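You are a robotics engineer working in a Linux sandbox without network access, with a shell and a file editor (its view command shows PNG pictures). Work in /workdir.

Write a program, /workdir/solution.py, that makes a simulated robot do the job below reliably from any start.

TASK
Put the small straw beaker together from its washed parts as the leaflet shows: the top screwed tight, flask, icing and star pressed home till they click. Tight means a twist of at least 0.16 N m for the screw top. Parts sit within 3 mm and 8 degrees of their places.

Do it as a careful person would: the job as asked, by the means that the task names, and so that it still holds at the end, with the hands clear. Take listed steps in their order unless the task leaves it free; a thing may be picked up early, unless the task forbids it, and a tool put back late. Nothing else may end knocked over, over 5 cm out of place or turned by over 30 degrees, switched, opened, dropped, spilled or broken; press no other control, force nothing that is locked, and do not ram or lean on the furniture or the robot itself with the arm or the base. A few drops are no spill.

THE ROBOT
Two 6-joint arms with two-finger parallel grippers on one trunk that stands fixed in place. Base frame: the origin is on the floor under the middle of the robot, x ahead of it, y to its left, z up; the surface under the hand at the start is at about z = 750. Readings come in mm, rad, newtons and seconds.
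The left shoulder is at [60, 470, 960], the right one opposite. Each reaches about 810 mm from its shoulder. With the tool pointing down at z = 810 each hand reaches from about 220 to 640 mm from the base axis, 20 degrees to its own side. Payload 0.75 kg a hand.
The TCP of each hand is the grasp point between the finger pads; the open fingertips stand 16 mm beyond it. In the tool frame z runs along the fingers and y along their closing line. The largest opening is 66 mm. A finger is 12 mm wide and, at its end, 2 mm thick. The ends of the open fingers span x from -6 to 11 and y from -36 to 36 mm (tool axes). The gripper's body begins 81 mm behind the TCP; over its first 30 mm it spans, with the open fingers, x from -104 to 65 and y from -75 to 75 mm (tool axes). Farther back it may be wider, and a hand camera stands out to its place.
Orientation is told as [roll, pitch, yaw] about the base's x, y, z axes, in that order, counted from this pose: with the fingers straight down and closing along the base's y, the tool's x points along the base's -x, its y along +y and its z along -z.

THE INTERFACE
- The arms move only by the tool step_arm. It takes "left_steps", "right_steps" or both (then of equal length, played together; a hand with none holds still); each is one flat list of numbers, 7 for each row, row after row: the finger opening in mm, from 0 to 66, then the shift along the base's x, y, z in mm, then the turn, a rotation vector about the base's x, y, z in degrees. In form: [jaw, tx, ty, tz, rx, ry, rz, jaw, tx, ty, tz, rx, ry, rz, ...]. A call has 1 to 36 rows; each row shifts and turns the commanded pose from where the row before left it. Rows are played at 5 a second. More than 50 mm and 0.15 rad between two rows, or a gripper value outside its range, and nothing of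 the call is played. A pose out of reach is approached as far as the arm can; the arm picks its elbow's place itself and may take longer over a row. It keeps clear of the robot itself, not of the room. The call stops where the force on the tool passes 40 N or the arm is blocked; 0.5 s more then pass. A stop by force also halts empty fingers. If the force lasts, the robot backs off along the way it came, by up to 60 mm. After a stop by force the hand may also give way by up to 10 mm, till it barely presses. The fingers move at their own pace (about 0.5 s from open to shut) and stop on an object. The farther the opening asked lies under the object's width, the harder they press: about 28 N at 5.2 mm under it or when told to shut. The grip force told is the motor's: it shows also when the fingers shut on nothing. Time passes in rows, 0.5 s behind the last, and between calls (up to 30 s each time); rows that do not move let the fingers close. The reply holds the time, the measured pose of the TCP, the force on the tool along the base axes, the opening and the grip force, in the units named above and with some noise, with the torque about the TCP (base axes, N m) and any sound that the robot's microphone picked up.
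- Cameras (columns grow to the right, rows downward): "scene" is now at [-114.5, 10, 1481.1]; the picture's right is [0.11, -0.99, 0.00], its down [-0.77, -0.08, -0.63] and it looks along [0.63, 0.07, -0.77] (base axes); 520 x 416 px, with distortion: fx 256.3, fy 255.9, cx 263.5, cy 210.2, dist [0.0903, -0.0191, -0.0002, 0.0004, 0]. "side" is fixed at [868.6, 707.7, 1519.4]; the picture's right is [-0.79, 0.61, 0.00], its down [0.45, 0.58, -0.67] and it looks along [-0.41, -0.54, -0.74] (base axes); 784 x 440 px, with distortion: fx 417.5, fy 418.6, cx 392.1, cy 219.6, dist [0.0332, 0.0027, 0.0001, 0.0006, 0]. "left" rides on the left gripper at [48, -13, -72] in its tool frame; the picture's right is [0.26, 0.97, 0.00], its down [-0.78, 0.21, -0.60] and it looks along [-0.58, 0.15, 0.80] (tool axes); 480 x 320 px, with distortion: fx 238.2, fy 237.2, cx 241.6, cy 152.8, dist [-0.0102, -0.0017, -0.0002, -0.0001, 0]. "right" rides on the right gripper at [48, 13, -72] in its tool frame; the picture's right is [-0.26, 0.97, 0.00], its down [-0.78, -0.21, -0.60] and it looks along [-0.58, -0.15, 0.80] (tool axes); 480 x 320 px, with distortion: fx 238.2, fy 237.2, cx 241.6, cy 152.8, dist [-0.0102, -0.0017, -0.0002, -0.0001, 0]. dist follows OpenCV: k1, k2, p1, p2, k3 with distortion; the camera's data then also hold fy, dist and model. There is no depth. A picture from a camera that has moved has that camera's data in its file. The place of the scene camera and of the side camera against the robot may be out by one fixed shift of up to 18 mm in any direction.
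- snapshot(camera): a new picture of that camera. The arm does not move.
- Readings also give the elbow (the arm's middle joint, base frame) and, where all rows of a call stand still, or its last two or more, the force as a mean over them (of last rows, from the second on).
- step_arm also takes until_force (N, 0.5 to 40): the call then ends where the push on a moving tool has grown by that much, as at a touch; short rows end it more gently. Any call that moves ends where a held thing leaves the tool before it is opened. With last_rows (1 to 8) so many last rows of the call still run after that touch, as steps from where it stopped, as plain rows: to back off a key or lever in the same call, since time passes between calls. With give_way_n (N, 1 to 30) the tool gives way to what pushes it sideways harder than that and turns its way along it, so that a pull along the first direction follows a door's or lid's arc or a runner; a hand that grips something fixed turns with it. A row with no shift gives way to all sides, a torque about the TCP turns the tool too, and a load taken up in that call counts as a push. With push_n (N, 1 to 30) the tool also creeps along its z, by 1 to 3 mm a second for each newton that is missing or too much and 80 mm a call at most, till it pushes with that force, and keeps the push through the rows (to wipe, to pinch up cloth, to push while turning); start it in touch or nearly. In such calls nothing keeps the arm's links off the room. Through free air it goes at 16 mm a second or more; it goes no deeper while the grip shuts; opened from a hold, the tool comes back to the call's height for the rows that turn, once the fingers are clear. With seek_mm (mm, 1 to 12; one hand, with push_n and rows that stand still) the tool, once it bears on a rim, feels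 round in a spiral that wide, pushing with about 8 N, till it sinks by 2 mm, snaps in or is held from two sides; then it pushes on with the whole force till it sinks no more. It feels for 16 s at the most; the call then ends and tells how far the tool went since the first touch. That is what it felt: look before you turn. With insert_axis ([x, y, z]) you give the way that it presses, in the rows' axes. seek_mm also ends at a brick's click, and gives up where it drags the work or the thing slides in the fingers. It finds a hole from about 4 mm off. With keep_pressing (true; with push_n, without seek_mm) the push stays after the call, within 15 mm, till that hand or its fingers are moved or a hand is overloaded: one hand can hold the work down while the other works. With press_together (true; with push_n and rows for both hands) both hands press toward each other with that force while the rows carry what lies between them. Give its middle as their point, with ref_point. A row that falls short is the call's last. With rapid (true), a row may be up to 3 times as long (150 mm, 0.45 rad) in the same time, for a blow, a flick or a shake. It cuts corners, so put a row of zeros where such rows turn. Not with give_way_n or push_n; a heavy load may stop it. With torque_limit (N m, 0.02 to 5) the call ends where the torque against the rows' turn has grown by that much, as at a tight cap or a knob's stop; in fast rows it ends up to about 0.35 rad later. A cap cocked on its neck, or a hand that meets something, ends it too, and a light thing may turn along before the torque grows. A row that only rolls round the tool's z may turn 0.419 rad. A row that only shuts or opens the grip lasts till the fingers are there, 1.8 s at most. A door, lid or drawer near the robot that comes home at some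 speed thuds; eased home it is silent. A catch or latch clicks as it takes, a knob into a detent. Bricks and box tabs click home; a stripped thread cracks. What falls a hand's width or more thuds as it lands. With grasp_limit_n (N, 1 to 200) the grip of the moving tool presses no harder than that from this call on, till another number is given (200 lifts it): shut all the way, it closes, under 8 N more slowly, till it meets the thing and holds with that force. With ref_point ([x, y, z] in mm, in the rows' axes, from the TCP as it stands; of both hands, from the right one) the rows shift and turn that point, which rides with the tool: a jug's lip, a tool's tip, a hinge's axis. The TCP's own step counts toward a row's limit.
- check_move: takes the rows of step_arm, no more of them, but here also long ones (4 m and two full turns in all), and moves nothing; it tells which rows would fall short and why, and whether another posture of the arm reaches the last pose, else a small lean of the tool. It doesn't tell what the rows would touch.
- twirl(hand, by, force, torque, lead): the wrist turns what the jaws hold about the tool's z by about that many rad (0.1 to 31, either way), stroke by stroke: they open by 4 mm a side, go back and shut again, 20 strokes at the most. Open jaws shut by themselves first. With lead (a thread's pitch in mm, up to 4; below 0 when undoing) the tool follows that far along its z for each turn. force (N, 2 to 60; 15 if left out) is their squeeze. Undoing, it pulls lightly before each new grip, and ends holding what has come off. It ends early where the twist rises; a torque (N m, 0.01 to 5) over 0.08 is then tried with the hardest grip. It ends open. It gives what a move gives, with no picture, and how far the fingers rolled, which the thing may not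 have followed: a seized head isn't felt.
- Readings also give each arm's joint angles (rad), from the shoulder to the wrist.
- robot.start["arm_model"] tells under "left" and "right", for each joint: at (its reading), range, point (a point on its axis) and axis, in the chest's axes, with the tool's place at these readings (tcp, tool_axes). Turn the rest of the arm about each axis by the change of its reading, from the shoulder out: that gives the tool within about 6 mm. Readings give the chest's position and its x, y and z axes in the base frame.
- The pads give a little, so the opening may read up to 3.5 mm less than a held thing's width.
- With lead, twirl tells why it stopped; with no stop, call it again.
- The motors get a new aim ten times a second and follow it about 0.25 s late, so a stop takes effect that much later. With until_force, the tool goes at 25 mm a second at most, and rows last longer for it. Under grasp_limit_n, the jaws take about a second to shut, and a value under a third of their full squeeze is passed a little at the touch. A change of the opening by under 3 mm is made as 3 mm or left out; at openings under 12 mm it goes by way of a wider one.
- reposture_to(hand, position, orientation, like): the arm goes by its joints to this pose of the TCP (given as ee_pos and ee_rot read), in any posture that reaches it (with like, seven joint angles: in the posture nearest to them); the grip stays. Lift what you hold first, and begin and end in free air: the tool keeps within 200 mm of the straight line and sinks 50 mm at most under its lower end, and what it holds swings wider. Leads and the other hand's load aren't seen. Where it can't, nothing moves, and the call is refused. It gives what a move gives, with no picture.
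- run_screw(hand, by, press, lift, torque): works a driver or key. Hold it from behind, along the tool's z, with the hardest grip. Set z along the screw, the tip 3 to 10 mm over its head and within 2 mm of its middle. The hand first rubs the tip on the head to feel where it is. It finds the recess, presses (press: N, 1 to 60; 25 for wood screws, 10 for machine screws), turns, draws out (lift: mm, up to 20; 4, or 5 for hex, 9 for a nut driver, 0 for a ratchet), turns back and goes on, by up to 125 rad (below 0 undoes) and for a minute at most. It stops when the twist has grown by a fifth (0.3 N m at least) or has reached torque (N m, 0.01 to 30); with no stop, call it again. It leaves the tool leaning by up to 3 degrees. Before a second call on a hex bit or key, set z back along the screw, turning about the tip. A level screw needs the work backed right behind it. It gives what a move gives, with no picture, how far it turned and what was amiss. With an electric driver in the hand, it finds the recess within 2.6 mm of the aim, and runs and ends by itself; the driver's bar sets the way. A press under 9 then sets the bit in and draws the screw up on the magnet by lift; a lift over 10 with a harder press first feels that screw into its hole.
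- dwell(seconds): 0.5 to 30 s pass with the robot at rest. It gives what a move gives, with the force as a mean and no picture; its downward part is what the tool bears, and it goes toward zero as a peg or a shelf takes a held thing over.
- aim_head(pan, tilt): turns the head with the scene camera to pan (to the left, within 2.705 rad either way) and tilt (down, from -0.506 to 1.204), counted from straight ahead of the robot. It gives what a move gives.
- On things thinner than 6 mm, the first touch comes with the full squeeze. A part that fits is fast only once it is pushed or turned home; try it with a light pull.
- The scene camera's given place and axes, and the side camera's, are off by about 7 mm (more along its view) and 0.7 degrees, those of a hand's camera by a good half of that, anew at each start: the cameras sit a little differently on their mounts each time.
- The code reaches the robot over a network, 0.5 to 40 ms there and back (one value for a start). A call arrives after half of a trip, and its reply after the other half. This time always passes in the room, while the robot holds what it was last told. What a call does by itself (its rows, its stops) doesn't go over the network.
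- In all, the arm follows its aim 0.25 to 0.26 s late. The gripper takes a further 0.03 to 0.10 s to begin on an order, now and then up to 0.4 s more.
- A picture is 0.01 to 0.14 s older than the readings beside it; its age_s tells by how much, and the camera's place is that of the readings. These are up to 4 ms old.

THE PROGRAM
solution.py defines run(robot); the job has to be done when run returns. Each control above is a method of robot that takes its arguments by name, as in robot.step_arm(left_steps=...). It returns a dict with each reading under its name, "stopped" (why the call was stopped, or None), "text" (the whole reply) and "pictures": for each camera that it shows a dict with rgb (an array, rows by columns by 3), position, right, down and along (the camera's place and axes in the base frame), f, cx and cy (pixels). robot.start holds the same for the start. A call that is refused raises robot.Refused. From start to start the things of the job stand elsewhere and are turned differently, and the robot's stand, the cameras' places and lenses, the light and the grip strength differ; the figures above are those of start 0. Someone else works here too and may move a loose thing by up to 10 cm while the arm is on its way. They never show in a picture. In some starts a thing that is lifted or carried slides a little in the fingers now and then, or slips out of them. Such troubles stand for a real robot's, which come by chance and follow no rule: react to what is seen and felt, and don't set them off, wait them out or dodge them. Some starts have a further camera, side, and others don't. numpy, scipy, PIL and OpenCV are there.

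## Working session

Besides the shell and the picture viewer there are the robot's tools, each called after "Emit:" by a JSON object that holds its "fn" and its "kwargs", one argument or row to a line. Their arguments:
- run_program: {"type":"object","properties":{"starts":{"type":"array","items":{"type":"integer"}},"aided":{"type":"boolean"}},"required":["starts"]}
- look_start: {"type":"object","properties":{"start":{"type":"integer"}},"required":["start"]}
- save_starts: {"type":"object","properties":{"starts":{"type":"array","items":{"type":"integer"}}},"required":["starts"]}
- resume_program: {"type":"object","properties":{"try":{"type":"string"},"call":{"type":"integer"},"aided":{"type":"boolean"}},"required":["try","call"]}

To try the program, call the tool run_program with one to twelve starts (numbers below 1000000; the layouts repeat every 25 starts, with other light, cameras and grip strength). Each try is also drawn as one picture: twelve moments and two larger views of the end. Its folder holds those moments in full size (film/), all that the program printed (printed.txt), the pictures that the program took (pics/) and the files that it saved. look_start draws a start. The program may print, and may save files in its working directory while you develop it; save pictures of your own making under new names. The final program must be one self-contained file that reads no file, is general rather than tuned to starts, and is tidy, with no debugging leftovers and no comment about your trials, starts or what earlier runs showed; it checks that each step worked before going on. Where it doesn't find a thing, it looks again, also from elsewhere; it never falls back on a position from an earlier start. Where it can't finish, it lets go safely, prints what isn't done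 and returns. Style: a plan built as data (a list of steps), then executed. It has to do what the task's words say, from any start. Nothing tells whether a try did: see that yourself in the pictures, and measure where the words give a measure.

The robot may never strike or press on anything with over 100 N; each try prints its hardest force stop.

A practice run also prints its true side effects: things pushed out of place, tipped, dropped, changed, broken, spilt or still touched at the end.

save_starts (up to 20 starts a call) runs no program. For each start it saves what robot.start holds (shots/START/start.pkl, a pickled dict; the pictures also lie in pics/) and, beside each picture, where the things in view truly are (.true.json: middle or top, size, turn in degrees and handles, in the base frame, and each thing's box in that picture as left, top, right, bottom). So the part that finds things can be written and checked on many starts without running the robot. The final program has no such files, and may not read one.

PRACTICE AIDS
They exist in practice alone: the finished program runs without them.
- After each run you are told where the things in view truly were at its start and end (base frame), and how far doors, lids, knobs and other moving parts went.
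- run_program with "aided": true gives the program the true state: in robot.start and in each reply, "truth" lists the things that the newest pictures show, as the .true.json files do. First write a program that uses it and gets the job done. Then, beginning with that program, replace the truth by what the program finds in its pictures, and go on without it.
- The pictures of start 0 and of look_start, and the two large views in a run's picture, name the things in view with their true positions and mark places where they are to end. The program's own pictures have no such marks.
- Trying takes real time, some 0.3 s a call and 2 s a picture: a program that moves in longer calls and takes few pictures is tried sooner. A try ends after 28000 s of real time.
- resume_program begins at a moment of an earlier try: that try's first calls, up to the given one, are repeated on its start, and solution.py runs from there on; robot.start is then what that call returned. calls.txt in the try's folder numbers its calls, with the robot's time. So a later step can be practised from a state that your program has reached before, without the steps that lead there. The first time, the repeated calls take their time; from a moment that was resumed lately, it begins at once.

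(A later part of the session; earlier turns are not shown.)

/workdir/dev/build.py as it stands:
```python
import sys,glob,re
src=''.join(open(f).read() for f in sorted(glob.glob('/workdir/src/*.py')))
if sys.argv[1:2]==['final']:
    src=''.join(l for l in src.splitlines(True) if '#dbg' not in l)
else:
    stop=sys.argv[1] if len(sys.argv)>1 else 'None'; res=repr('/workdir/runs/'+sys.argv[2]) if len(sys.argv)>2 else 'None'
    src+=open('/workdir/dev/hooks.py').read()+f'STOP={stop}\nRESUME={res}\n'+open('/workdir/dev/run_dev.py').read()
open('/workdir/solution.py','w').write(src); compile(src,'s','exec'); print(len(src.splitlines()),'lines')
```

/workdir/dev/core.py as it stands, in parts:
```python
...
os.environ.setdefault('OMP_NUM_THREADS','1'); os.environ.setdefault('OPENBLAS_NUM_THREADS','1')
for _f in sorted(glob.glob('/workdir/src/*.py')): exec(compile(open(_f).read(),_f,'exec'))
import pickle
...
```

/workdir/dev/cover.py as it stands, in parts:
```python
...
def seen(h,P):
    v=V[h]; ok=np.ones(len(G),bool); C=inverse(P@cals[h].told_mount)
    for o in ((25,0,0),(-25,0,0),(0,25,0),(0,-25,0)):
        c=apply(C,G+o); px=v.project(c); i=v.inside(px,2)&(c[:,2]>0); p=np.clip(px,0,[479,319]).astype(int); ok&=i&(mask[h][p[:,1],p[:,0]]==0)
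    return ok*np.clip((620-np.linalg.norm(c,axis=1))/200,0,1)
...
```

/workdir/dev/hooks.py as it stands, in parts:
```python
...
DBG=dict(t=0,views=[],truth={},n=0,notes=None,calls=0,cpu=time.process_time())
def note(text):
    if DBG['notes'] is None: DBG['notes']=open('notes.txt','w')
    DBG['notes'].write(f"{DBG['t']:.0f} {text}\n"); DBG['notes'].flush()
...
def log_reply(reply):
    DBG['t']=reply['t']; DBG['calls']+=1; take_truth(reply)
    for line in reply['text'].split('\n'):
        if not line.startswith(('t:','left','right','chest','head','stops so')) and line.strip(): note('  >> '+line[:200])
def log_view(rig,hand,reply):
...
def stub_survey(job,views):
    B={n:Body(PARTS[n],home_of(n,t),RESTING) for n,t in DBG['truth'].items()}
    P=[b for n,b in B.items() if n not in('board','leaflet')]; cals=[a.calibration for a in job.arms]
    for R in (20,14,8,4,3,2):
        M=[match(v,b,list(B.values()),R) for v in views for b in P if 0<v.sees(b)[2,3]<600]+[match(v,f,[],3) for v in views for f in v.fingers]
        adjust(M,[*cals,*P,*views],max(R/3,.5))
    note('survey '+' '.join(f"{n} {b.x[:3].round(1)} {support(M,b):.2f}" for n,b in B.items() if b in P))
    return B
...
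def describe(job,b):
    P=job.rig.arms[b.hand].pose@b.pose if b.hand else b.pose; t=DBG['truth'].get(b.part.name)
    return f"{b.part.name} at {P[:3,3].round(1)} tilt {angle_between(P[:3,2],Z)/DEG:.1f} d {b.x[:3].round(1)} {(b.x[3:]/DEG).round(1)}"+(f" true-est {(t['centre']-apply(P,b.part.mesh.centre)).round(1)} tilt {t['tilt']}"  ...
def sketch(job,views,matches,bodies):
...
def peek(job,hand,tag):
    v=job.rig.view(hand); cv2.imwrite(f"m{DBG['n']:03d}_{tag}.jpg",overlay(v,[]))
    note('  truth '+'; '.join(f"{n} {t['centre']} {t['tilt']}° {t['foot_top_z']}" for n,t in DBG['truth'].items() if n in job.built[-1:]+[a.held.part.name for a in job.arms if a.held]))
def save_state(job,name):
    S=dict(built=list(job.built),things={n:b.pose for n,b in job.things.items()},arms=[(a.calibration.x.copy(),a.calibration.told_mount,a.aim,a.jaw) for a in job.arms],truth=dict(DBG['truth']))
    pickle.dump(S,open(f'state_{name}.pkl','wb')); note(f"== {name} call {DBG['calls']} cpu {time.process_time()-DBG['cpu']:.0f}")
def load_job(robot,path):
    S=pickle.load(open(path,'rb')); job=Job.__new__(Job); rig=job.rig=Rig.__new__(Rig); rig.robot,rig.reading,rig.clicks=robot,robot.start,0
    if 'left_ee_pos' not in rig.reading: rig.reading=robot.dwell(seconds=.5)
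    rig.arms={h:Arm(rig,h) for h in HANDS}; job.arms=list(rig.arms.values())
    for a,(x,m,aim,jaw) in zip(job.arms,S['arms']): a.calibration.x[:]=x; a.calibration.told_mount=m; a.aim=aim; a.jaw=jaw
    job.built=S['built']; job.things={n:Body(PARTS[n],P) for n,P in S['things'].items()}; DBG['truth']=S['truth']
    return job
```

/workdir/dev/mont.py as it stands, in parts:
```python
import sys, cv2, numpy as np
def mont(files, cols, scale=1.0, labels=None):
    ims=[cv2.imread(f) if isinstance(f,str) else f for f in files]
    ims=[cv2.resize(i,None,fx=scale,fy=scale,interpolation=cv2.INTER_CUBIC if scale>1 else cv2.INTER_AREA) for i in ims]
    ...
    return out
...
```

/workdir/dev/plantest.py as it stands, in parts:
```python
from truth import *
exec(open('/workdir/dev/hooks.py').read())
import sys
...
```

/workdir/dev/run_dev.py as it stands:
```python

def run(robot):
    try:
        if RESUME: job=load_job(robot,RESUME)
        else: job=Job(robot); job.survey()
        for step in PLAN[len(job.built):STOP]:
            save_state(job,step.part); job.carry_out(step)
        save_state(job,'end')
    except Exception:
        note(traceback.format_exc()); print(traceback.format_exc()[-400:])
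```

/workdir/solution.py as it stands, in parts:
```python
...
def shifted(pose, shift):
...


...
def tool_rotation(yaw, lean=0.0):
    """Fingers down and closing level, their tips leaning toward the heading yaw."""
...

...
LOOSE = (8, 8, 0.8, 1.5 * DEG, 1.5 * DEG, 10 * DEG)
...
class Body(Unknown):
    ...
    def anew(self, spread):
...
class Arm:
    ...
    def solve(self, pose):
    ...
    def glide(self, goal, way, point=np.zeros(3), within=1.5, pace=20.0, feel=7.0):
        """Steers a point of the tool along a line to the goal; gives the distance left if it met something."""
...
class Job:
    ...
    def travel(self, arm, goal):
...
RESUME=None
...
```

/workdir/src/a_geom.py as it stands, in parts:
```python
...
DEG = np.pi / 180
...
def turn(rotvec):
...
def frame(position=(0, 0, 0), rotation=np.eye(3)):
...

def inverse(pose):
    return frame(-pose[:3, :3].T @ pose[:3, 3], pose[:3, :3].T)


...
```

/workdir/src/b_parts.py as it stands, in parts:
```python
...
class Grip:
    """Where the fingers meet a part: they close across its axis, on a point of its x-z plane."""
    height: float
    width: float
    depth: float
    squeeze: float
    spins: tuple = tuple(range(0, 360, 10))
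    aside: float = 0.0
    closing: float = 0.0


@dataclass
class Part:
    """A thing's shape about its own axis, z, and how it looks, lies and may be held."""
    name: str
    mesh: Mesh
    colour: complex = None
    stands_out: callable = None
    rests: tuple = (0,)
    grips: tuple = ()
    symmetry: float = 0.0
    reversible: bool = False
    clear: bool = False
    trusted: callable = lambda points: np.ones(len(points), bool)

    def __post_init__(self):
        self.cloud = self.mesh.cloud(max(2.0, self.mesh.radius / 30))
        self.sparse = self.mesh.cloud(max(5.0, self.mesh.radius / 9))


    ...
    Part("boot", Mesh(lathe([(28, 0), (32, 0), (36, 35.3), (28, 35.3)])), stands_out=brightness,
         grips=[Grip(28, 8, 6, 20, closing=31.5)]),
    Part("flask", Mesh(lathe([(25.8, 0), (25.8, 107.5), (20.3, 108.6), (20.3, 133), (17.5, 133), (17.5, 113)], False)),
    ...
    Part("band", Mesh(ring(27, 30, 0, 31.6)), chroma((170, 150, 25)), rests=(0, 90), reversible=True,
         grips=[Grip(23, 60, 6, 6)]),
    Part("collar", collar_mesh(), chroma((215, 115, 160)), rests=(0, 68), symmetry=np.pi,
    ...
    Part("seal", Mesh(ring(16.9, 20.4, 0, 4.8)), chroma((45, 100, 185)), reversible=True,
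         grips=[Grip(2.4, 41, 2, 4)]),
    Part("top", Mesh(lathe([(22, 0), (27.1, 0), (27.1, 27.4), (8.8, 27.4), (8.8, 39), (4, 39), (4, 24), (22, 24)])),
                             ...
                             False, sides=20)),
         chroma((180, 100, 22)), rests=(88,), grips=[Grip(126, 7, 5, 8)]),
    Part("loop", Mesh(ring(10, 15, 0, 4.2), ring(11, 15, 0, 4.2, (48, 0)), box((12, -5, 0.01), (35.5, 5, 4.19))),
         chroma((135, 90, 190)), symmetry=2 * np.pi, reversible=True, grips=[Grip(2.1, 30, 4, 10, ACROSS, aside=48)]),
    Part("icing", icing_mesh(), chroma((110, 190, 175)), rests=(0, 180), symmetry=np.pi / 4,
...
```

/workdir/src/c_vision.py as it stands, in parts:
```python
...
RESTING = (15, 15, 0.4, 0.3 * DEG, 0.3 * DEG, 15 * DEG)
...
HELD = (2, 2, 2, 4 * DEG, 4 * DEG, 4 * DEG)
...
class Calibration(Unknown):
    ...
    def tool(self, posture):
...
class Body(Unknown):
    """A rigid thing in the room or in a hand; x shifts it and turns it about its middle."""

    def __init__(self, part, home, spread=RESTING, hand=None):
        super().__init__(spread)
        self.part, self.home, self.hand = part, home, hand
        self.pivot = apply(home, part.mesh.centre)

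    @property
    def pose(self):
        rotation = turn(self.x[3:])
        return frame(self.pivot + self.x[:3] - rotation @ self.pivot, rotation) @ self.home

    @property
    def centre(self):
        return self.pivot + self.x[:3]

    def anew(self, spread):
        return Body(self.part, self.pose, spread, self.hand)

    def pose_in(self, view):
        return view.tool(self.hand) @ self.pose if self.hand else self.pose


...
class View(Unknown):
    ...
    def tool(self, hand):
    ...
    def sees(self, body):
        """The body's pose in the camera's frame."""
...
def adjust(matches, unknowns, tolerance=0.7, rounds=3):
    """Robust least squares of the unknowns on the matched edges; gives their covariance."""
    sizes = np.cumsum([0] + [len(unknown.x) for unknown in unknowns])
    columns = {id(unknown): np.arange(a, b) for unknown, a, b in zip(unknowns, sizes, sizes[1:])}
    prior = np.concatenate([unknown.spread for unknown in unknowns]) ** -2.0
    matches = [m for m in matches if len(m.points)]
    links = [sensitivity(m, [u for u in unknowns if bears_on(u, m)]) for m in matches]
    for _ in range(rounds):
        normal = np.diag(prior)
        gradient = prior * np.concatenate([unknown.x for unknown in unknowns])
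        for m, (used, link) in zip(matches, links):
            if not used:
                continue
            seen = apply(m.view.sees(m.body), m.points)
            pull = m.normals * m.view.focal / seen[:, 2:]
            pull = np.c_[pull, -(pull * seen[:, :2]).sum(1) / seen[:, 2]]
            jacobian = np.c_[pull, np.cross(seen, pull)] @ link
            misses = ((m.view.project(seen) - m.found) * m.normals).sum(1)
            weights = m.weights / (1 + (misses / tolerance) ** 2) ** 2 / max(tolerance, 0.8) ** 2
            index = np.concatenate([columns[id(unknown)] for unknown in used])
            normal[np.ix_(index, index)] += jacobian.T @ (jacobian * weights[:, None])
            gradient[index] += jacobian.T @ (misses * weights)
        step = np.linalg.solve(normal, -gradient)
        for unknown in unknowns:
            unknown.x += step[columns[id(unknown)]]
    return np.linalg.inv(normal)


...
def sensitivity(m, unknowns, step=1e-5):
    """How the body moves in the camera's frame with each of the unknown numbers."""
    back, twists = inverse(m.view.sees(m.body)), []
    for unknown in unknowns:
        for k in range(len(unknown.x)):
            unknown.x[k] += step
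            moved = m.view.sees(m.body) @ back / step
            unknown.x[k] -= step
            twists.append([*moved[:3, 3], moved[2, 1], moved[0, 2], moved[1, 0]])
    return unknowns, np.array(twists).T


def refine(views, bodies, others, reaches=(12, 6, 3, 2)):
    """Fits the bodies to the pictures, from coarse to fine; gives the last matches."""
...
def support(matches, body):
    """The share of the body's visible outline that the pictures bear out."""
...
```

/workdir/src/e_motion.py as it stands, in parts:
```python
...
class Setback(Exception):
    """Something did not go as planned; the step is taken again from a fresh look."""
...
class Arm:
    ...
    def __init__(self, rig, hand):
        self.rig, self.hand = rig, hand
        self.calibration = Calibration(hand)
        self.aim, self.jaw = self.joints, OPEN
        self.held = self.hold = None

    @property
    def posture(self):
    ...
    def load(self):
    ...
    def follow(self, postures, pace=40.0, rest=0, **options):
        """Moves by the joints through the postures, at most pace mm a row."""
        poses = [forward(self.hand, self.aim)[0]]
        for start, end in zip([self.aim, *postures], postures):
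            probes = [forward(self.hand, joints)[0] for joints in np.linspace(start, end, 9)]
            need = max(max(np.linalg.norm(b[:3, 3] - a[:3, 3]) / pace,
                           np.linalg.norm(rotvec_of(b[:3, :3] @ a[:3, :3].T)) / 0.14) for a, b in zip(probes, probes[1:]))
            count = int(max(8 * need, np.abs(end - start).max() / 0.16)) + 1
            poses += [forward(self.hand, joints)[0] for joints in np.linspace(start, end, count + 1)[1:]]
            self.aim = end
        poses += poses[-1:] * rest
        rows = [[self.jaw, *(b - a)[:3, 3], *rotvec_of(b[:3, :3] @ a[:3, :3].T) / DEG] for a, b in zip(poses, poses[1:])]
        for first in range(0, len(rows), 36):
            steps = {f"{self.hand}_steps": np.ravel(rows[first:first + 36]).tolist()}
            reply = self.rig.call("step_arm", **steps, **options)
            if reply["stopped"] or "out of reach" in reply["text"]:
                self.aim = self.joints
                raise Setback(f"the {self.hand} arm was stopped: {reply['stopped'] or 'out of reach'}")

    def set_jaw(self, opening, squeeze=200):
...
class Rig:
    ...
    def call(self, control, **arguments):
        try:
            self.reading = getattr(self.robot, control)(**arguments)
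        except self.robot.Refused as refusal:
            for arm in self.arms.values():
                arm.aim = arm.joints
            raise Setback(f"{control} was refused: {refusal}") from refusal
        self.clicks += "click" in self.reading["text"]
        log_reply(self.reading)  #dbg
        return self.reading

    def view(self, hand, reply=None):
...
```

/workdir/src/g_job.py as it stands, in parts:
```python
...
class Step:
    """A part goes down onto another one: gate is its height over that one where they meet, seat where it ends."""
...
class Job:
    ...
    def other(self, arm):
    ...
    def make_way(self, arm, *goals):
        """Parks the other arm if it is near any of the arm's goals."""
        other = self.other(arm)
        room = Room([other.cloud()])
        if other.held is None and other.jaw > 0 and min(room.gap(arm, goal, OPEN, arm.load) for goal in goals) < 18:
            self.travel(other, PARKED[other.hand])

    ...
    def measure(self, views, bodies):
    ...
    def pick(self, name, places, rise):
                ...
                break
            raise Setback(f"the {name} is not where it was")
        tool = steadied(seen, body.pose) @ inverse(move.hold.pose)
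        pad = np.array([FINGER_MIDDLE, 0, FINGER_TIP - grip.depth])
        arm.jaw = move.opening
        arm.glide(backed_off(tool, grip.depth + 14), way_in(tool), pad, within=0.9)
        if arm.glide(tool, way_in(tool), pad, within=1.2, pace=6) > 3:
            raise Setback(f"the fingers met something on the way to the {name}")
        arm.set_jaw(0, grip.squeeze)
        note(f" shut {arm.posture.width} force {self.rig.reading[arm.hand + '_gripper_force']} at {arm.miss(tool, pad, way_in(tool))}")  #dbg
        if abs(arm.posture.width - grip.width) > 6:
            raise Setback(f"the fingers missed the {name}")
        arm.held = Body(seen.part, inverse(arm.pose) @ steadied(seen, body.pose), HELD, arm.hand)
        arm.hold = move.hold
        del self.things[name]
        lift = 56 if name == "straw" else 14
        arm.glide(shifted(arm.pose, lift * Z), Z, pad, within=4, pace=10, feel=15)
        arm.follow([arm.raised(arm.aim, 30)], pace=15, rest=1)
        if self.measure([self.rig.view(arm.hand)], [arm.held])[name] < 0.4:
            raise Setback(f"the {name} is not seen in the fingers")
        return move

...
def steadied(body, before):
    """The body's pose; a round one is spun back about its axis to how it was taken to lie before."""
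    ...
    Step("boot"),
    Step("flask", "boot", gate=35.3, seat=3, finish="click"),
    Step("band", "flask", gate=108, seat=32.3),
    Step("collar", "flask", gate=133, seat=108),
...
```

View /workdir/view/a.png

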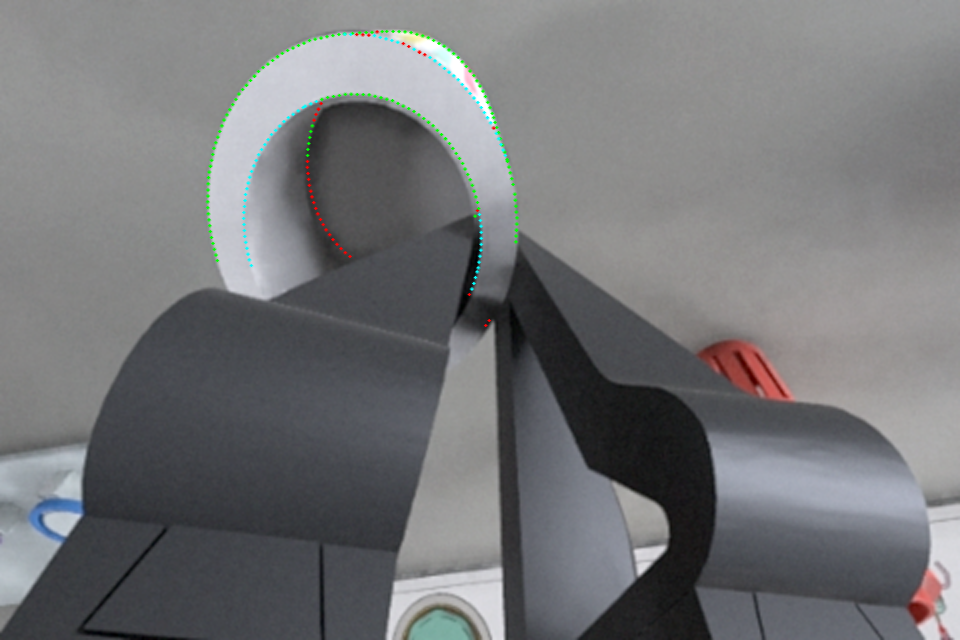

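```bash
cd /workdir && python - <<'E'
import re
def sub(f,a,b,n=1):
    s=open(f).read(); assert a in s,(f,a); open(f,'w').write(s.replace(a,b) if n==0 else s.replace(a,b,n))
sub('src/a_geom.py','''def inverse(pose):
    return frame(-pose[:3, :3].T @ pose[:3, 3], pose[:3, :3].T)
''','''def inverse(pose):
    return np.linalg.inv(pose)
''')
sub('src/c_vision.py','''    """A rigid thing in the room or in a hand; x shifts it and turns it about its middle."""

    def __init__(self, part, home, spread=RESTING, hand=None):
        super().__init__(spread)
''','''    """A thing in the room or in a hand; x shifts it, turns it about its middle and squashes it in the grip."""

    def __init__(self, part, home, spread=RESTING, hand=None, squash=0.0):
        super().__init__([*spread, 0.1 if hand and part.soft else 1e-4])
        self.x[6] = squash
''')
sub('src/c_vision.py','rotation = turn(self.x[3:])\n        return frame(self.pivot','rotation = turn(self.x[3:6])\n        return frame(self.pivot')
sub('src/c_vision.py','return Body(self.part, self.pose, spread, self.hand)','return Body(self.part, self.pose, spread, self.hand, self.x[6])')
sub('src/c_vision.py','return view.tool(self.hand) @ self.pose if self.hand else self.pose','return view.tool(self.hand) @ np.diag([1, 1 - self.x[6], 1, 1]) @ self.pose if self.hand else self.pose')
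sub('src/c_vision.py','jacobian = np.c_[pull, np.cross(seen, pull)] @ link','jacobian = (pull[:, :, None] * np.c_[seen, np.ones(len(seen))][:, None]).reshape(-1, 12) @ link')
sub('src/c_vision.py','''    back, twists = inverse(m.view.sees(m.body)), []''','''    back, changes = inverse(m.view.sees(m.body)), []''')
sub('src/c_vision.py','''            moved = m.view.sees(m.body) @ back / step
            unknown.x[k] -= step
            twists.append([*moved[:3, 3], moved[2, 1], moved[0, 2], moved[1, 0]])
    return unknowns, np.array(twists).T''','''            changes.append((m.view.sees(m.body) @ back - np.eye(4))[:3].ravel() / step)
            unknown.x[k] -= step
    return unknowns, np.array(changes).T''')
sub('src/b_parts.py','    clear: bool = False\n','    clear: bool = False\n    soft: bool = False\n')
sub('src/b_parts.py','grips=[Grip(28, 8, 6, 20, closing=31.5)]),','grips=[Grip(28, 8, 6, 10, closing=31.5)], soft=True),')
sub('src/b_parts.py','grips=[Grip(23, 60, 6, 6)]),','grips=[Grip(23, 60, 6, 6)], soft=True),')
sub('src/b_parts.py','grips=[Grip(2.4, 41, 2, 4)]),','grips=[Grip(2.4, 41, 2, 4)], soft=True),')
sub('src/b_parts.py','grips=[Grip(126, 7, 5, 8)]),','grips=[Grip(126, 7, 5, 8)], soft=True),')
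sub('src/b_parts.py','ACROSS, aside=48)]),','ACROSS, aside=48)],\n         soft=True),')
sub('src/g_job.py','''        arm.held = Body(seen.part, inverse(arm.pose) @ steadied(seen, body.pose), HELD, arm.hand)''','''        squash = max(1 - arm.posture.width / grip.width, 0) * seen.part.soft
        arm.held = Body(seen.part, inverse(arm.pose) @ steadied(seen, body.pose), HELD, arm.hand, squash)''')
sub('dev/hooks.py','''    for R in (20,14,8,4,3,2):
''','''    for R in (20,14,8,4,3,7,4,2):
        if R==7:
            for b in P:
                if support(M,b)<.6: b.x[:]=0
''')
sub('dev/hooks.py','(b.x[3:]/DEG).round(1)}"','(b.x[3:6]/DEG).round(1)} sq {b.x[6]:.2f}"')
E
cat > dev/ed.py <<'E'
def sub(f,a,b,n=1):
    f='/workdir/'+f; s=open(f).read(); assert a in s,(f,a); open(f,'w').write(s.replace(a,b) if n==0 else s.replace(a,b,n))
E
python dev/build.py 4
```

```text
1379 lines
```

Emit:
{"fn": "run_program", "kwargs": {
  "starts": [0],
  "aided": true
}}

```text
start 0: the program ran to its end; ended at 144 s after 113 calls; force stops 0; side effects: sip flask is still touched; picture: runs/012_start0/film.png
truly, at the start (base frame, mm): striped boot middle [393.0, 200.0, 767.0], turned -32.0 degrees; grip band middle [623.0, 553.0, 766.0], turned 165.0 degrees; handle collar middle [380.0, -79.0, 782.0], turned 105.0 degrees; fruit sieve middle [532.0, 298.0, 801.0], turned 67.0 degrees; seal ring middle [523.0, -30.0, 774.0], turned -95.0 degrees; straw middle [592.0, -226.0, 828.0], turned -95.0 degrees; carrying loop middle [515.0, -123.0, 774.0], turned -95.0 degrees; small flask middle [431.0, 482.0, 776.0], turned -87.0 degrees; screw top middle [542.0, 65.0, 770.0], turned 173.0 degrees; icing dome middle [528.0, 497.0, 759.0], turned -134.0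 degrees; small star cap middle [374.0, -298.0, 757.0], turned 24.0 degrees; drying board middle [555.0, -128.0, 791.0], turned -95.0 degrees
truly, at the end (base frame, mm): striped boot middle [302.0, 51.0, 767.0], turned -40.0 degrees; grip band middle [623.0, 553.0, 766.0], turned 165.0 degrees; handle collar middle [380.0, -79.0, 782.0], turned 105.0 degrees; fruit sieve middle [532.0, 298.0, 801.0], turned 67.0 degrees; seal ring middle [523.0, -30.0, 774.0], turned -95.0 degrees; straw middle [592.0, -226.0, 828.0], turned -95.0 degrees; carrying loop middle [515.0, -123.0, 774.0], turned -95.0 degrees; small flask middle [301.0, 52.0, 822.0], turned -166.0 degrees; screw top middle [542.0, 65.0, 770.0], turned 173.0 degrees; icing dome middle [528.0, 497.0, 759.0], turned -134.0 degrees; small star cap middle [374.0, -298.0, 757.0], turned 24.0 degrees; drying board middle [555.0, -128.0, 791.0], turned -95.0 degrees
^
  File "solution.py", line 822, in nudge
    self.follow([joints + 1e4 * np.dot(levers, push) / JOINT_STIFFNESS], pace=10)
    ~~~~~~~~~~~^^^^^^^^^^^^^^^^^^^^^^^^^^^^^^^^^^^^^^^^^^^^^^^^^^^^^^^^^^^^^^^^^^
  File "solution.py", line 808, in follow
    raise Setback(f"the {self.hand} arm was stopped: {reply['stopped'] or 'out of reach'}")
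<run_path>.Setback: the left arm was stopped: out of reach
```

```bash
cd /workdir/runs/012_start0 && grep -v "glide" notes.txt | cut -c1-220 | head -50; grep glide notes.txt | tail -32; cd /workdir; rm view/a.png; python dev/mont.py view/a.png 3 0.5 runs/012_start0/m0*.jpg
```

```text
38 survey boot [-2.2  1.2  0.1] 0.82 band [-1.1  2.2  0.2] 0.84 collar [-1.5  0.7  0.8] 0.87 sieve [-2.2  1.6 -0.3] 0.90 seal [-0.9  1.4  0.2] 0.84 straw [-0.8  0.6 -0.1] 0.91 loop [-0.7  0.9 -0. ] 0.86 flask [-1.8  1.2 
38 == boot call 24 cpu 14
38 pick boot left cost 2.0 open 32 tool z [ 0.  0. -1.] q [ 35.  30. 101.   1.  47.   3.]
57   m015 0.88 boot at [391.2 201.8 750. ] tilt 0.5 d [0.3 0.8 0.6] [-0.4 -0.3  0.6] sq 0.00 true-est [ 1.9 -1.9 -0.7] tilt 0
68  shut 7.0 force 15.2 at (np.float64(-1.5859885810147873), array([ 1.03869985, -0.1082386 ,  0.00467244]), array([-0.,  0.,  0.]))
72   m016 0.41 boot at [391.5 201.7 791.3] tilt 1.6 d [-0.   0.6  0.3] [ 1.5  0.1 -0.1] sq 0.14 true-est [ 1.3 -1.2  1. ] tilt 2
86   m017 0.86 boot at [300.   53.9 749.2] tilt 0.3 d [ 0.8  1.9 -0.6] [0.1 0.1 0.5] sq -0.00 true-est [ 2.  -1.8  0.1] tilt 0
86 == flask call 59 cpu 17
86 pick flask left cost 2.9 open 66.0 tool z [-0.01  0.64 -0.77] q [ 19.  34. 110. -43.  59. -39.]
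93   m018 0.78 flask at [429.3 550.7 775.7] tilt 89.3 d [1.1 1.1 0.7] [-0.6  0.1 -0. ] sq -0.00 true-est [ 0.6 -2.2 -0.5] tilt 90
103  shut 50.6 force 28.1 at (np.float64(-0.6741428146040989), array([0.34231666, 0.35557157, 0.17387995]), array([-0.,  0., -0.]))
107   m019 0.79 flask at [429.4 551.4 822.1] tilt 91.0 d [ 1.8 -0.5 -0.4] [1.7 1.8 0.8] sq -0.00 true-est [ 2.2 -2.9 -1.9] tilt 90
128   m022 0.77 flask at [300.8  52.7 800.8] tilt 0.3 d [-0.1  0.   0.1] [-1.4 -0.1 -0.7] sq -0.00 true-est [ 3.2 -1.3  0.7] tilt 1
128   m022 0.67 boot at [299.4  52.6 748.8] tilt 0.2 d [-0.6 -1.2 -0.5] [-0.3 -0.2  0.8] sq -0.00 true-est [ 2.6 -0.6  0.6] tilt 0
139    met at 5.1 push 10.7 free 1.4
139  flask attempt 0: 4.1 of 32.3 left; [-1.4  0.4  0. ]
139   truth boot [302.0, 51.0, 767.0] 0° [750.0, 785.0]; flask [302.0, 51.0, 823.0] 0° [756.0, 890.0]
140    press 3 left 3.9 off [-1.4  0.4  0. ] force [ 0.6  1.4 12.6]
141    press 6 left 3.6 off [-0.6  0.6  0. ] force [ 1.1  0.2 15.2]
141   >> heard: snap
141    press 9 left 2.7 off [1.6 1.  0. ] force [ 3.7 -1.1 16.6]
142    press 12 left 2.6 off [1.3 0.8 0. ] force [ 5.  -2.1 19.1]
143    press 15 left 2.2 off [1.7 1.1 0. ] force [ 4.7 -1.9 21.8]
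143    press 18 left 2.0 off [2.4 1.1 0. ] force [ 6.8 -1.6 22.7]
144 Traceback (most recent call last):
  File "solution.py", line 1376, in run
    save_state(job,step.part); job.carry_out(step)
                               ~~~~~~~~~~~~~^^^^^^
  File "solution.py", line 1264, in carry_out
    arm.press(seated, arm.held.pose[:3, 3], 28, lambda: self.rig.clicks > clicks)
    ~~~~~~~~~^^^^^^^^^^^^^^^^^^^^^^^^^^^^^^^^^^^^^^^^^^^^^^^^^^^^^^^^^^^^^^^^^^^^
  File "solution.py", line 856, in press
    self.nudge(point, 0.5 * aside, 0.4 * twist, -3 * Z)
    ~~~~~~~~~~^^^^^^^^^^^^^^^^^^^^^^^^^^^^^^^^^^^^^^^^^
  File "solution.py", line 822, in nudge
    self.follow([joints + 1e4 * np.dot(levers, push) / JOINT_STIFFNESS], pace=10)
    ~~~~~~~~~~~^^^^^^^^^^^^^^^^^^^^^^^^^^^^^^^^^^^^^^^^^^^^^^^^^^^^^^^^^^^^^^^^^^
  File "solution.py", line 808, in follow
    raise Setback(f"the {self.hand} arm was stopped: {reply['stopped'] or 'out of reach'}")
<run_path>.Setback: the left arm was stopped: out of reach

98    glide ahead 21.4 off [-1.   0.6  0.3] twist 0.0 push 0.8
99    glide ahead 15.6 off [-0.2 -0.2 -0.1] twist 0.0 push 1.0
99    glide ahead 8.8 off [ 0.1 -0.6 -0.3] twist 0.0 push 0.7
100    glide ahead 3.5 off [ 0.1 -0.1 -0. ] twist 0.0 push 1.2
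101    glide ahead 1.2 off [ 0.1 -0.3 -0.1] twist 0.0 push 1.4
102    glide ahead -0.5 off [0.4 0.5 0.2] twist 0.0 push 0.8
103    glide ahead 14.0 off [0. 0. 0.] twist 0.0 push -2.0
104    glide ahead 13.5 off [ 2.3 -1.2  0. ] twist 0.8 push 2.4
104    glide ahead 5.4 off [ 1.3 -0.9  0. ] twist 0.5 push 2.8
105    glide ahead 1.6 off [ 1.4 -0.6  0. ] twist 0.6 push 2.0
106    glide ahead 0.4 off [ 0.1 -0.2  0. ] twist 0.0 push 1.3
113    glide ahead 15.0 off [-0.7 -2.   0. ] twist 0.9 push 0.5
114    glide ahead 5.0 off [ 1.  -3.9  0. ] twist 1.1 push -0.2
114    glide ahead 4.6 off [ 1.7 -0.9  0. ] twist 0.5 push -0.1
115    glide ahead 1.8 off [ 1.  -0.3  0. ] twist 0.0 push -0.3
116    glide ahead 0.5 off [ 0.5 -0.3  0. ] twist 0.0 push -0.6
128    glide ahead 13.8 off [-1.4 -0.2  0. ] twist 0.0 push 0.4
129    glide ahead 8.5 off [-1.9  0.9  0. ] twist 0.0 push 0.4
129    glide ahead 4.8 off [-1.8  0.2  0. ] twist 0.6 push 0.5
130    glide ahead 3.3 off [-0.5  0.3  0. ] twist 0.0 push 0.2
131    glide ahead 1.7 off [-0.3  0.4  0. ] twist 0.0 push 0.3
132    glide ahead 1.3 off [-0.3  0.3  0. ] twist 0.0 push -0.2
132    glide ahead -0.1 off [-0.2 -0.3  0. ] twist 0.0 push 0.8
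132    glide ahead 6.9 off [-0.2 -0.3  0. ] twist 0.0 push 0.8
133    glide ahead 4.9 off [-0.2  0.   0. ] twist 0.5 push 1.1
134    glide ahead 3.4 off [-0.2 -0.5  0. ] twist 0.0 push 1.3
134    glide ahead 0.1 off [-0.2 -0.8  0. ] twist 0.0 push 1.3
134    glide ahead 29.4 off [-0.2 -0.8  0. ] twist 0.0 push 1.3
135    glide ahead 20.1 off [ 0.6 -0.1  0. ] twist 0.0 push -0.6
136    glide ahead 10.9 off [0.5 0.2 0. ] twist 0.0 push 1.3
137    glide ahead 5.4 off [-0.1  0.4  0. ] twist 0.0 push 4.3
138    glide ahead 5.1 off [-1.2  0.4  0. ] twist 0.6 push 6.9
```

View /workdir/view/a.png

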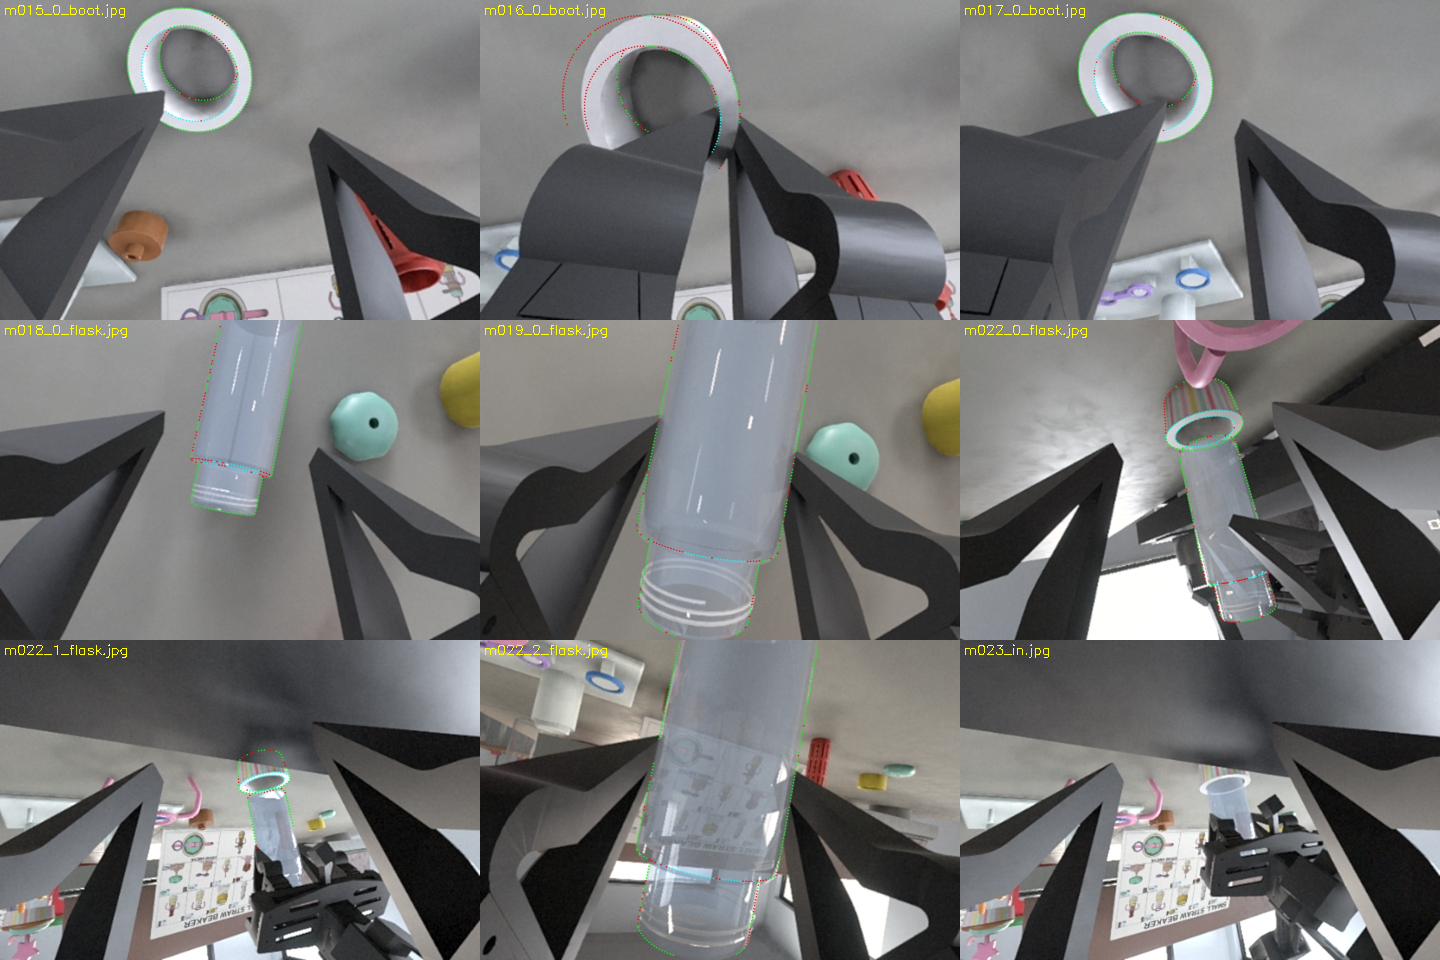

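```bash
cd /workdir/runs/012_start0 && sed -n '1,3p;58,62p;110,120p' calls.txt | cut -c1-330
```

```text
1 4.3 s step_arm
2 4.3 s snapshot
3 6.6 s step_arm
58 86.1 s step_arm
59 86.1 s snapshot
60 89.0 s step_arm
61 93.0 s step_arm
62 93.0 s snapshot
110 142.0 s step_arm
111 142.7 s step_arm
112 143.4 s step_arm
113 144.1 s step_arm
```

```bash
cd /workdir && cat > dev/e1.py <<'E'
from ed import sub
sub('src/e_motion.py','self.clicks += "click" in self.reading["text"]','self.clicks += any(sound in self.reading["text"] for sound in ("click", "snap"))')
sub('src/e_motion.py','''            if reply["stopped"] or "out of reach" in reply["text"]:
                self.aim = self.joints
                raise Setback(f"the {self.hand} arm was stopped: {reply['stopped'] or 'out of reach'}")''','''            if reply["stopped"]:
                self.aim = self.joints
                raise Setback(f"the {self.hand} arm was stopped: {reply['stopped']}")''')
sub('dev/hooks.py',"""if not line.startswith(('t:','left','right','chest','head','stops so')) and line.strip(): note('  >> '+line[:200])""","""if not line.startswith(('t:','left_','right_','left joints al','right joints al','chest','head ','stops so')) and line.strip(): note('  >> '+line[:300])""")
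sub('src/g_job.py','''        squash = max(1 - arm.posture.width / grip.width, 0) * seen.part.soft
        arm.held = Body(seen.part, inverse(arm.pose) @ steadied(seen, body.pose), HELD, arm.hand, squash)''','''        arm.held = Body(seen.part, inverse(arm.pose) @ steadied(seen, body.pose), HELD, arm.hand)''')
sub('src/g_job.py','''        if self.measure([self.rig.view(arm.hand)], [arm.held])[name] < 0.4:
            raise''','''        view = self.rig.view(arm.hand)
        guesses = [Body(seen.part, arm.held.pose, HELD, arm.hand, squash) for squash in (0, 0.08, 0.16, 0.24)[:1 + 3 * seen.part.soft]]
        scores = [support(refine([view], [guess], []), guess) for guess in guesses]
        arm.held = guesses[np.argmax(scores)]
        if self.measure([view], [arm.held])[name] < 0.4:
            raise''')
sub('src/g_job.py','Step("flask", "boot", gate=35.3, seat=3, finish="click"),\n    Step("band", "flask", gate=108, seat=32.3),','Step("flask", "boot", gate=35.3, seat=5, finish="click"),\n    Step("band", "flask", gate=108, seat=30.3),')
E
python dev/e1.py; python dev/build.py 6 012_start0/state_flask.pkl
```

```text
1382 lines
```

Emit:
{"fn": "resume_program", "kwargs": {
  "try": "012_start0",
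  "call": 59,
  "aided": true
}}

```text
start 0: the program ran to its end; ended at 174 s after 79 calls; force stops 0; side effects: sip band is still touched; picture: runs/013_start0/film.png
truly, at the start (base frame, mm): striped boot middle [393.0, 200.0, 767.0], turned -32.0 degrees; grip band middle [623.0, 553.0, 766.0], turned 165.0 degrees; handle collar middle [380.0, -79.0, 782.0], turned 105.0 degrees; fruit sieve middle [532.0, 298.0, 801.0], turned 67.0 degrees; seal ring middle [523.0, -30.0, 774.0], turned -95.0 degrees; straw middle [592.0, -226.0, 828.0], turned -95.0 degrees; carrying loop middle [515.0, -123.0, 774.0], turned -95.0 degrees; small flask middle [431.0, 482.0, 776.0], turned -87.0 degrees; screw top middle [542.0, 65.0, 770.0], turned 173.0 degrees; icing dome middle [528.0, 497.0, 759.0], turned -134.0 degrees; small star cap middle [374.0, -298.0, 757.0], turned 24.0 degrees; drying board middle [555.0, -128.0, 791.0], turned -95.0 degrees
truly, at the end (base frame, mm): striped boot middle [301.0, 51.0, 767.0], turned -40.0 degrees; grip band middle [623.0, 553.0, 766.0], turned 165.0 degrees; handle collar middle [380.0, -79.0, 782.0], turned 105.0 degrees; fruit sieve middle [532.0, 298.0, 801.0], turned 67.0 degrees; seal ring middle [523.0, -30.0, 774.0], turned -95.0 degrees; straw middle [592.0, -226.0, 828.0], turned -95.0 degrees; carrying loop middle [515.0, -123.0, 774.0], turned -95.0 degrees; small flask middle [301.0, 51.0, 822.0], turned -171.0 degrees; screw top middle [542.0, 65.0, 770.0], turned 173.0 degrees; icing dome middle [528.0, 497.0, 759.0], turned -134.0 degrees; small star cap middle [374.0, -298.0, 757.0], turned 24.0 degrees; leaflet middle [774.0, 226.0, 883.0], turned -92.0 degrees
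 run
    save_state(job,step.part); job.carry_out(step)
                               ~~~~~~~~~~~~~^^^^^^
  File "solution.py", line 1257, in carry_out
    arm = self.pick(step.part, *self.places(step)).arm
          ~~~~~~~~~^^^^^^^^^^^^^^^^^^^^^^^^^^^^^^^
  File "solution.py", line 1178, in pick
    raise Setback(f"the fingers missed the {name}")
<run_path>.Setback: the fingers missed the band
```

```bash
cd /workdir/runs/013_start0 && grep -v "glide" notes.txt | cut -c1-220 | tail -n +8 | head -30; cd /workdir; rm view/a.png; python dev/mont.py view/a.png 3 0.5 $(ls runs/013_start0/m0*.jpg | tail -3) ; ls runs/013_start0/pics | tail -4
```

```text
141    met at 3.7 push 8.2 free 0.4
141  flask attempt 0: 2.8 of 30.3 left; [-1.6  1.7  0. ]
141   truth boot [303.0, 49.0, 767.0] 0° [750.0, 785.0]; flask [303.0, 50.0, 823.0] 0° [756.0, 891.0]
142    press 3 left 2.3 off [-1.6  1.7  0. ] force [ 1.9 -3.6 10.3]
143    press 6 left 2.3 off [-0.6  1.8  0. ] force [ 2.3 -3.4 12.5]
143   >> heard: snap
143    press 9 left 1.5 off [0.8 1.9 0. ] force [ 4.7 -4.1 15.5]
152   m008 0.85 flask at [299.9  52.1 755.1] tilt 0.3 d [0.7 0.1 0.4] [ 0.6 -0.7 -4.9] sq -0.00 true-est [ 1.4 -1.1  0.4] tilt 0
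152 == band call 66 cpu 3
152 pick band left cost 1.9 open 66.0 tool z [ 0.16  0.07 -0.98] q [-8. 49. 67. -3. 53. 19.]
164   m009 0.96 band at [621.4 555.2 751.4] tilt 0.5 d [-0.6  0.   1. ] [-0.2 -0.4  0.7] sq 0.00 true-est [ 1.7 -2.2 -1.2] tilt 0
174  shut 31.7 force 4.7 at (np.float64(-1.5896328600600942), array([0.67595311, 0.31114814, 0.08955175]), array([ 0.,  0., -0.]))
174 Traceback (most recent call last):
  File "solution.py", line 1379, in run
    save_state(job,step.part); job.carry_out(step)
                               ~~~~~~~~~~~~~^^^^^^
  File "solution.py", line 1257, in carry_out
    arm = self.pick(step.part, *self.places(step)).arm
          ~~~~~~~~~^^^^^^^^^^^^^^^^^^^^^^^^^^^^^^^
  File "solution.py", line 1178, in pick
    raise Setback(f"the fingers missed the {name}")
<run_path>.Setback: the fingers missed the band

146_right.json
146_right.png
150_left.json
150_left.png
```

```bash
cd /workdir && sed -n '1,2p;59,61p;124,127p' runs/013_start0/calls.txt; cat > dev/e1.py <<'E'
from ed import sub
sub('src/b_parts.py','''    closing: float = 0.0
''','''    closing: float = 0.0
    jaw: float = 0.0
''')
sub('src/b_parts.py','Grip(23, 60, 6, 6)]','Grip(23, 60, 6, 20, jaw=57.5)]')
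sub('src/b_parts.py','Grip(2.4, 41, 2, 4)]','Grip(2.4, 41, 2, 20, jaw=39)]')
sub('src/g_job.py','arm.set_jaw(0, grip.squeeze)','arm.set_jaw(grip.jaw, grip.squeeze)')
sub('src/g_job.py','other.jaw > 0 and','not other.steadying and',0)
sub('src/e_motion.py','        self.held = self.hold = None\n','        self.held = self.hold = None\n        self.steadying = False\n')
sub('dev/hooks.py',"    job.built=S['built']","    DBG['calls']=S.get('calls',0); job.built=S['built']")
sub('dev/hooks.py',"S=dict(built=","S=dict(calls=DBG['calls'],built=")
E
python dev/e1.py; python - <<'E'
import pickle
p='/workdir/runs/013_start0/state_band.pkl'; S=pickle.load(open(p,'rb')); S['calls']=125; pickle.dump(S,open(p,'wb'))
E
python dev/build.py 6 013_start0/state_band.pkl
```

```text
1 4.3 s step_arm
2 4.3 s snapshot
59 86.1 s snapshot
60 88.8 s step_arm
61 92.8 s step_arm
124 152.2 s snapshot
125 152.2 s snapshot
126 158.0 s step_arm
127 163.7 s step_arm
1384 lines
```

Emit:
{"fn": "resume_program", "kwargs": {
  "try": "013_start0",
  "call": 125,
  "aided": true
}}

```text
start 0: the program ran to its end; ended at 179 s after 23 calls; force stops 0; side effects: none; picture: runs/014_start0/film.png
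truly, at the start (base frame, mm): striped boot middle [393.0, 200.0, 767.0], turned -32.0 degrees; grip band middle [623.0, 553.0, 766.0], turned 165.0 degrees; handle collar middle [380.0, -79.0, 782.0], turned 105.0 degrees; fruit sieve middle [532.0, 298.0, 801.0], turned 67.0 degrees; seal ring middle [523.0, -30.0, 774.0], turned -95.0 degrees; straw middle [592.0, -226.0, 828.0], turned -95.0 degrees; carrying loop middle [515.0, -123.0, 774.0], turned -95.0 degrees; small flask middle [431.0, 482.0, 776.0], turned -87.0 degrees; screw top middle [542.0, 65.0, 770.0], turned 173.0 degrees; icing dome middle [528.0, 497.0, 759.0], turned -134.0 degrees; small star cap middle [374.0, -298.0, 757.0], turned 24.0 degrees; drying board middle [555.0, -128.0, 791.0], turned -95.0 degrees
truly, at the end (base frame, mm): striped boot middle [301.0, 51.0, 767.0], turned -40.0 degrees; grip band middle [626.0, 556.0, 766.0], turned 170.0 degrees; handle collar middle [380.0, -79.0, 782.0], turned 105.0 degrees; fruit sieve middle [532.0, 298.0, 801.0], turned 67.0 degrees; seal ring middle [523.0, -30.0, 774.0], turned -95.0 degrees; straw middle [592.0, -226.0, 828.0], turned -95.0 degrees; carrying loop middle [515.0, -123.0, 774.0], turned -95.0 degrees; small flask middle [301.0, 51.0, 822.0], turned -171.0 degrees; screw top middle [542.0, 65.0, 770.0], turned 173.0 degrees; icing dome middle [528.0, 497.0, 759.0], turned -134.0 degrees; small star cap middle [374.0, -298.0, 757.0], turned 24.0 degrees; leaflet middle [774.0, 226.0, 883.0], turned -92.0 degrees
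ate(job,step.part); job.carry_out(step)
                               ~~~~~~~~~~~~~^^^^^^
  File "solution.py", line 1259, in carry_out
    arm = self.pick(step.part, *self.places(step)).arm
          ~~~~~~~~~^^^^^^^^^^^^^^^^^^^^^^^^^^^^^^^
  File "solution.py", line 1192, in pick
    raise Setback(f"the {name} is not seen in the fingers")
<run_path>.Setback: the band is not seen in the fingers
```

```bash
cd /workdir; cat > dev/n.sh <<'E'
#!/bin/bash
# usage: n.sh [run-dir-pattern] [from-line] [count]
d=$(ls -d /workdir/runs/${1:-0}* | tail -1); echo $d; grep -v "glide ahead" $d/notes.txt | grep -v '^ ' | sed 's/np.float64//g; s/array//g; s/  */ /g' | cut -c1-200 | tail -n +${2:-1} | head -${3:-60}
E
chmod +x dev/n.sh; dev/n.sh
```

```text
/workdir/runs/014_start0
0 == band call 125 cpu 0
0 pick band left cost 1.9 open 66.0 tool z [ 0.16 0.07 -0.98] q [-8. 49. 67. -3. 53. 19.]
163 m001 0.96 band at [620.9 555.2 751.2] tilt 0.4 d [-1.1 0. 0.8] [-0.2 -0.3 0.8] sq 0.00 true-est [ 2.2 -2.2 -1. ] tilt 0
174 shut 56.2 force 0.3 at ((-2.314202389230381), ([1.19573215, 0.1928232 , 0.14073949]), ([0., 0., 0.]))
179 m002 0.40 band at [621.2 556.7 788.8] tilt 5.6 d [-1.4 0.3 3.3] [ 0.9 5.6 -0.4] sq 0.06 true-est [ 3.6 -1.6 -38.5] tilt 0
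179 Traceback (most recent call last):
<run_path>.Setback: the band is not seen in the fingers
```

```bash
cd /workdir; cat > dev/build.py <<'E'
import sys,glob,re
src=''.join(open(f).read() for f in sorted(glob.glob('/workdir/src/*.py')))
if sys.argv[1:2]==['final']:
    src=''.join(l for l in src.splitlines(True) if '#dbg' not in l)
else:
    stop=sys.argv[1] if len(sys.argv)>1 else 'None'; res=repr('/workdir/runs/'+sys.argv[2]) if len(sys.argv)>2 and sys.argv[2]!='-' else 'None'
    src+=open('/workdir/dev/hooks.py').read()+f'STOP={stop}\nRESUME={res}\n'+open('/workdir/dev/run_dev.py').read()
    if len(sys.argv)>3: src+=open(sys.argv[3]).read()
open('/workdir/solution.py','w').write(src); compile(src,'s','exec'); print(len(src.splitlines()),'lines')
if len(sys.argv)>2 and sys.argv[2]!='-':
    import pickle; print('resume at call',pickle.load(open('/workdir/runs/'+sys.argv[2],'rb')).get('calls'))
E
cat > dev/x_band.py <<'E'

def run(robot):
  try:
    job=load_job(robot,RESUME); arm=job.arms[0]; pad=np.array([3.4,0,12.])
    def find():
        b=job.things['band']=job.things['band'].anew(LOOSE); job.measure([job.rig.view('left')],[b]); return frame(b.pose[:3,3]*[1,1,0]+750*Z)
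    def st(tag):
        peek(job,'left',tag); note(f"{tag} w {arm.posture.width} F {job.rig.reading['left_gripper_force']} truth {DBG['truth']['band']}")
    R=tool_rotation(20*DEG,10*DEG)
    def tool_at(P,closing,depth): return frame(P[:3,3]+(31.6-depth)*Z+closing*R[:,1]-R@[3.4,0,17.8],R)
    job.travel(arm,arm.solve(shifted(tool_at(job.things['band'].pose,0,14),60*Z)))
    for jaw in (55,51,46):
        T=tool_at(find(),0,16); arm.jaw=66; arm.glide(shifted(T,25*Z),-Z,pad,within=1); arm.glide(T,-Z,pad,pace=6)
        arm.set_jaw(jaw); st(f'shut{jaw}'); arm.glide(shifted(T,12*Z),Z,pad,within=5); st(f'up{jaw}'); arm.glide(T,-Z,pad,within=3); arm.set_jaw(66); arm.glide(shifted(T,60*Z),Z,pad,within=5)
    T=tool_at(find(),28.5,6); arm.set_jaw(16); arm.glide(shifted(T,20*Z),-Z,pad,within=1); arm.glide(T,-Z,pad,pace=6)
    arm.set_jaw(0,8); st('wall'); arm.glide(shifted(T,25*Z),Z,pad,within=5); st('wallup'); arm.set_jaw(0,30); st('wallhard')
  except Exception: note(traceback.format_exc())
E
python dev/build.py 6 013_start0/state_band.pkl dev/x_band.py
```

```text
1401 lines
resume at call 125
```

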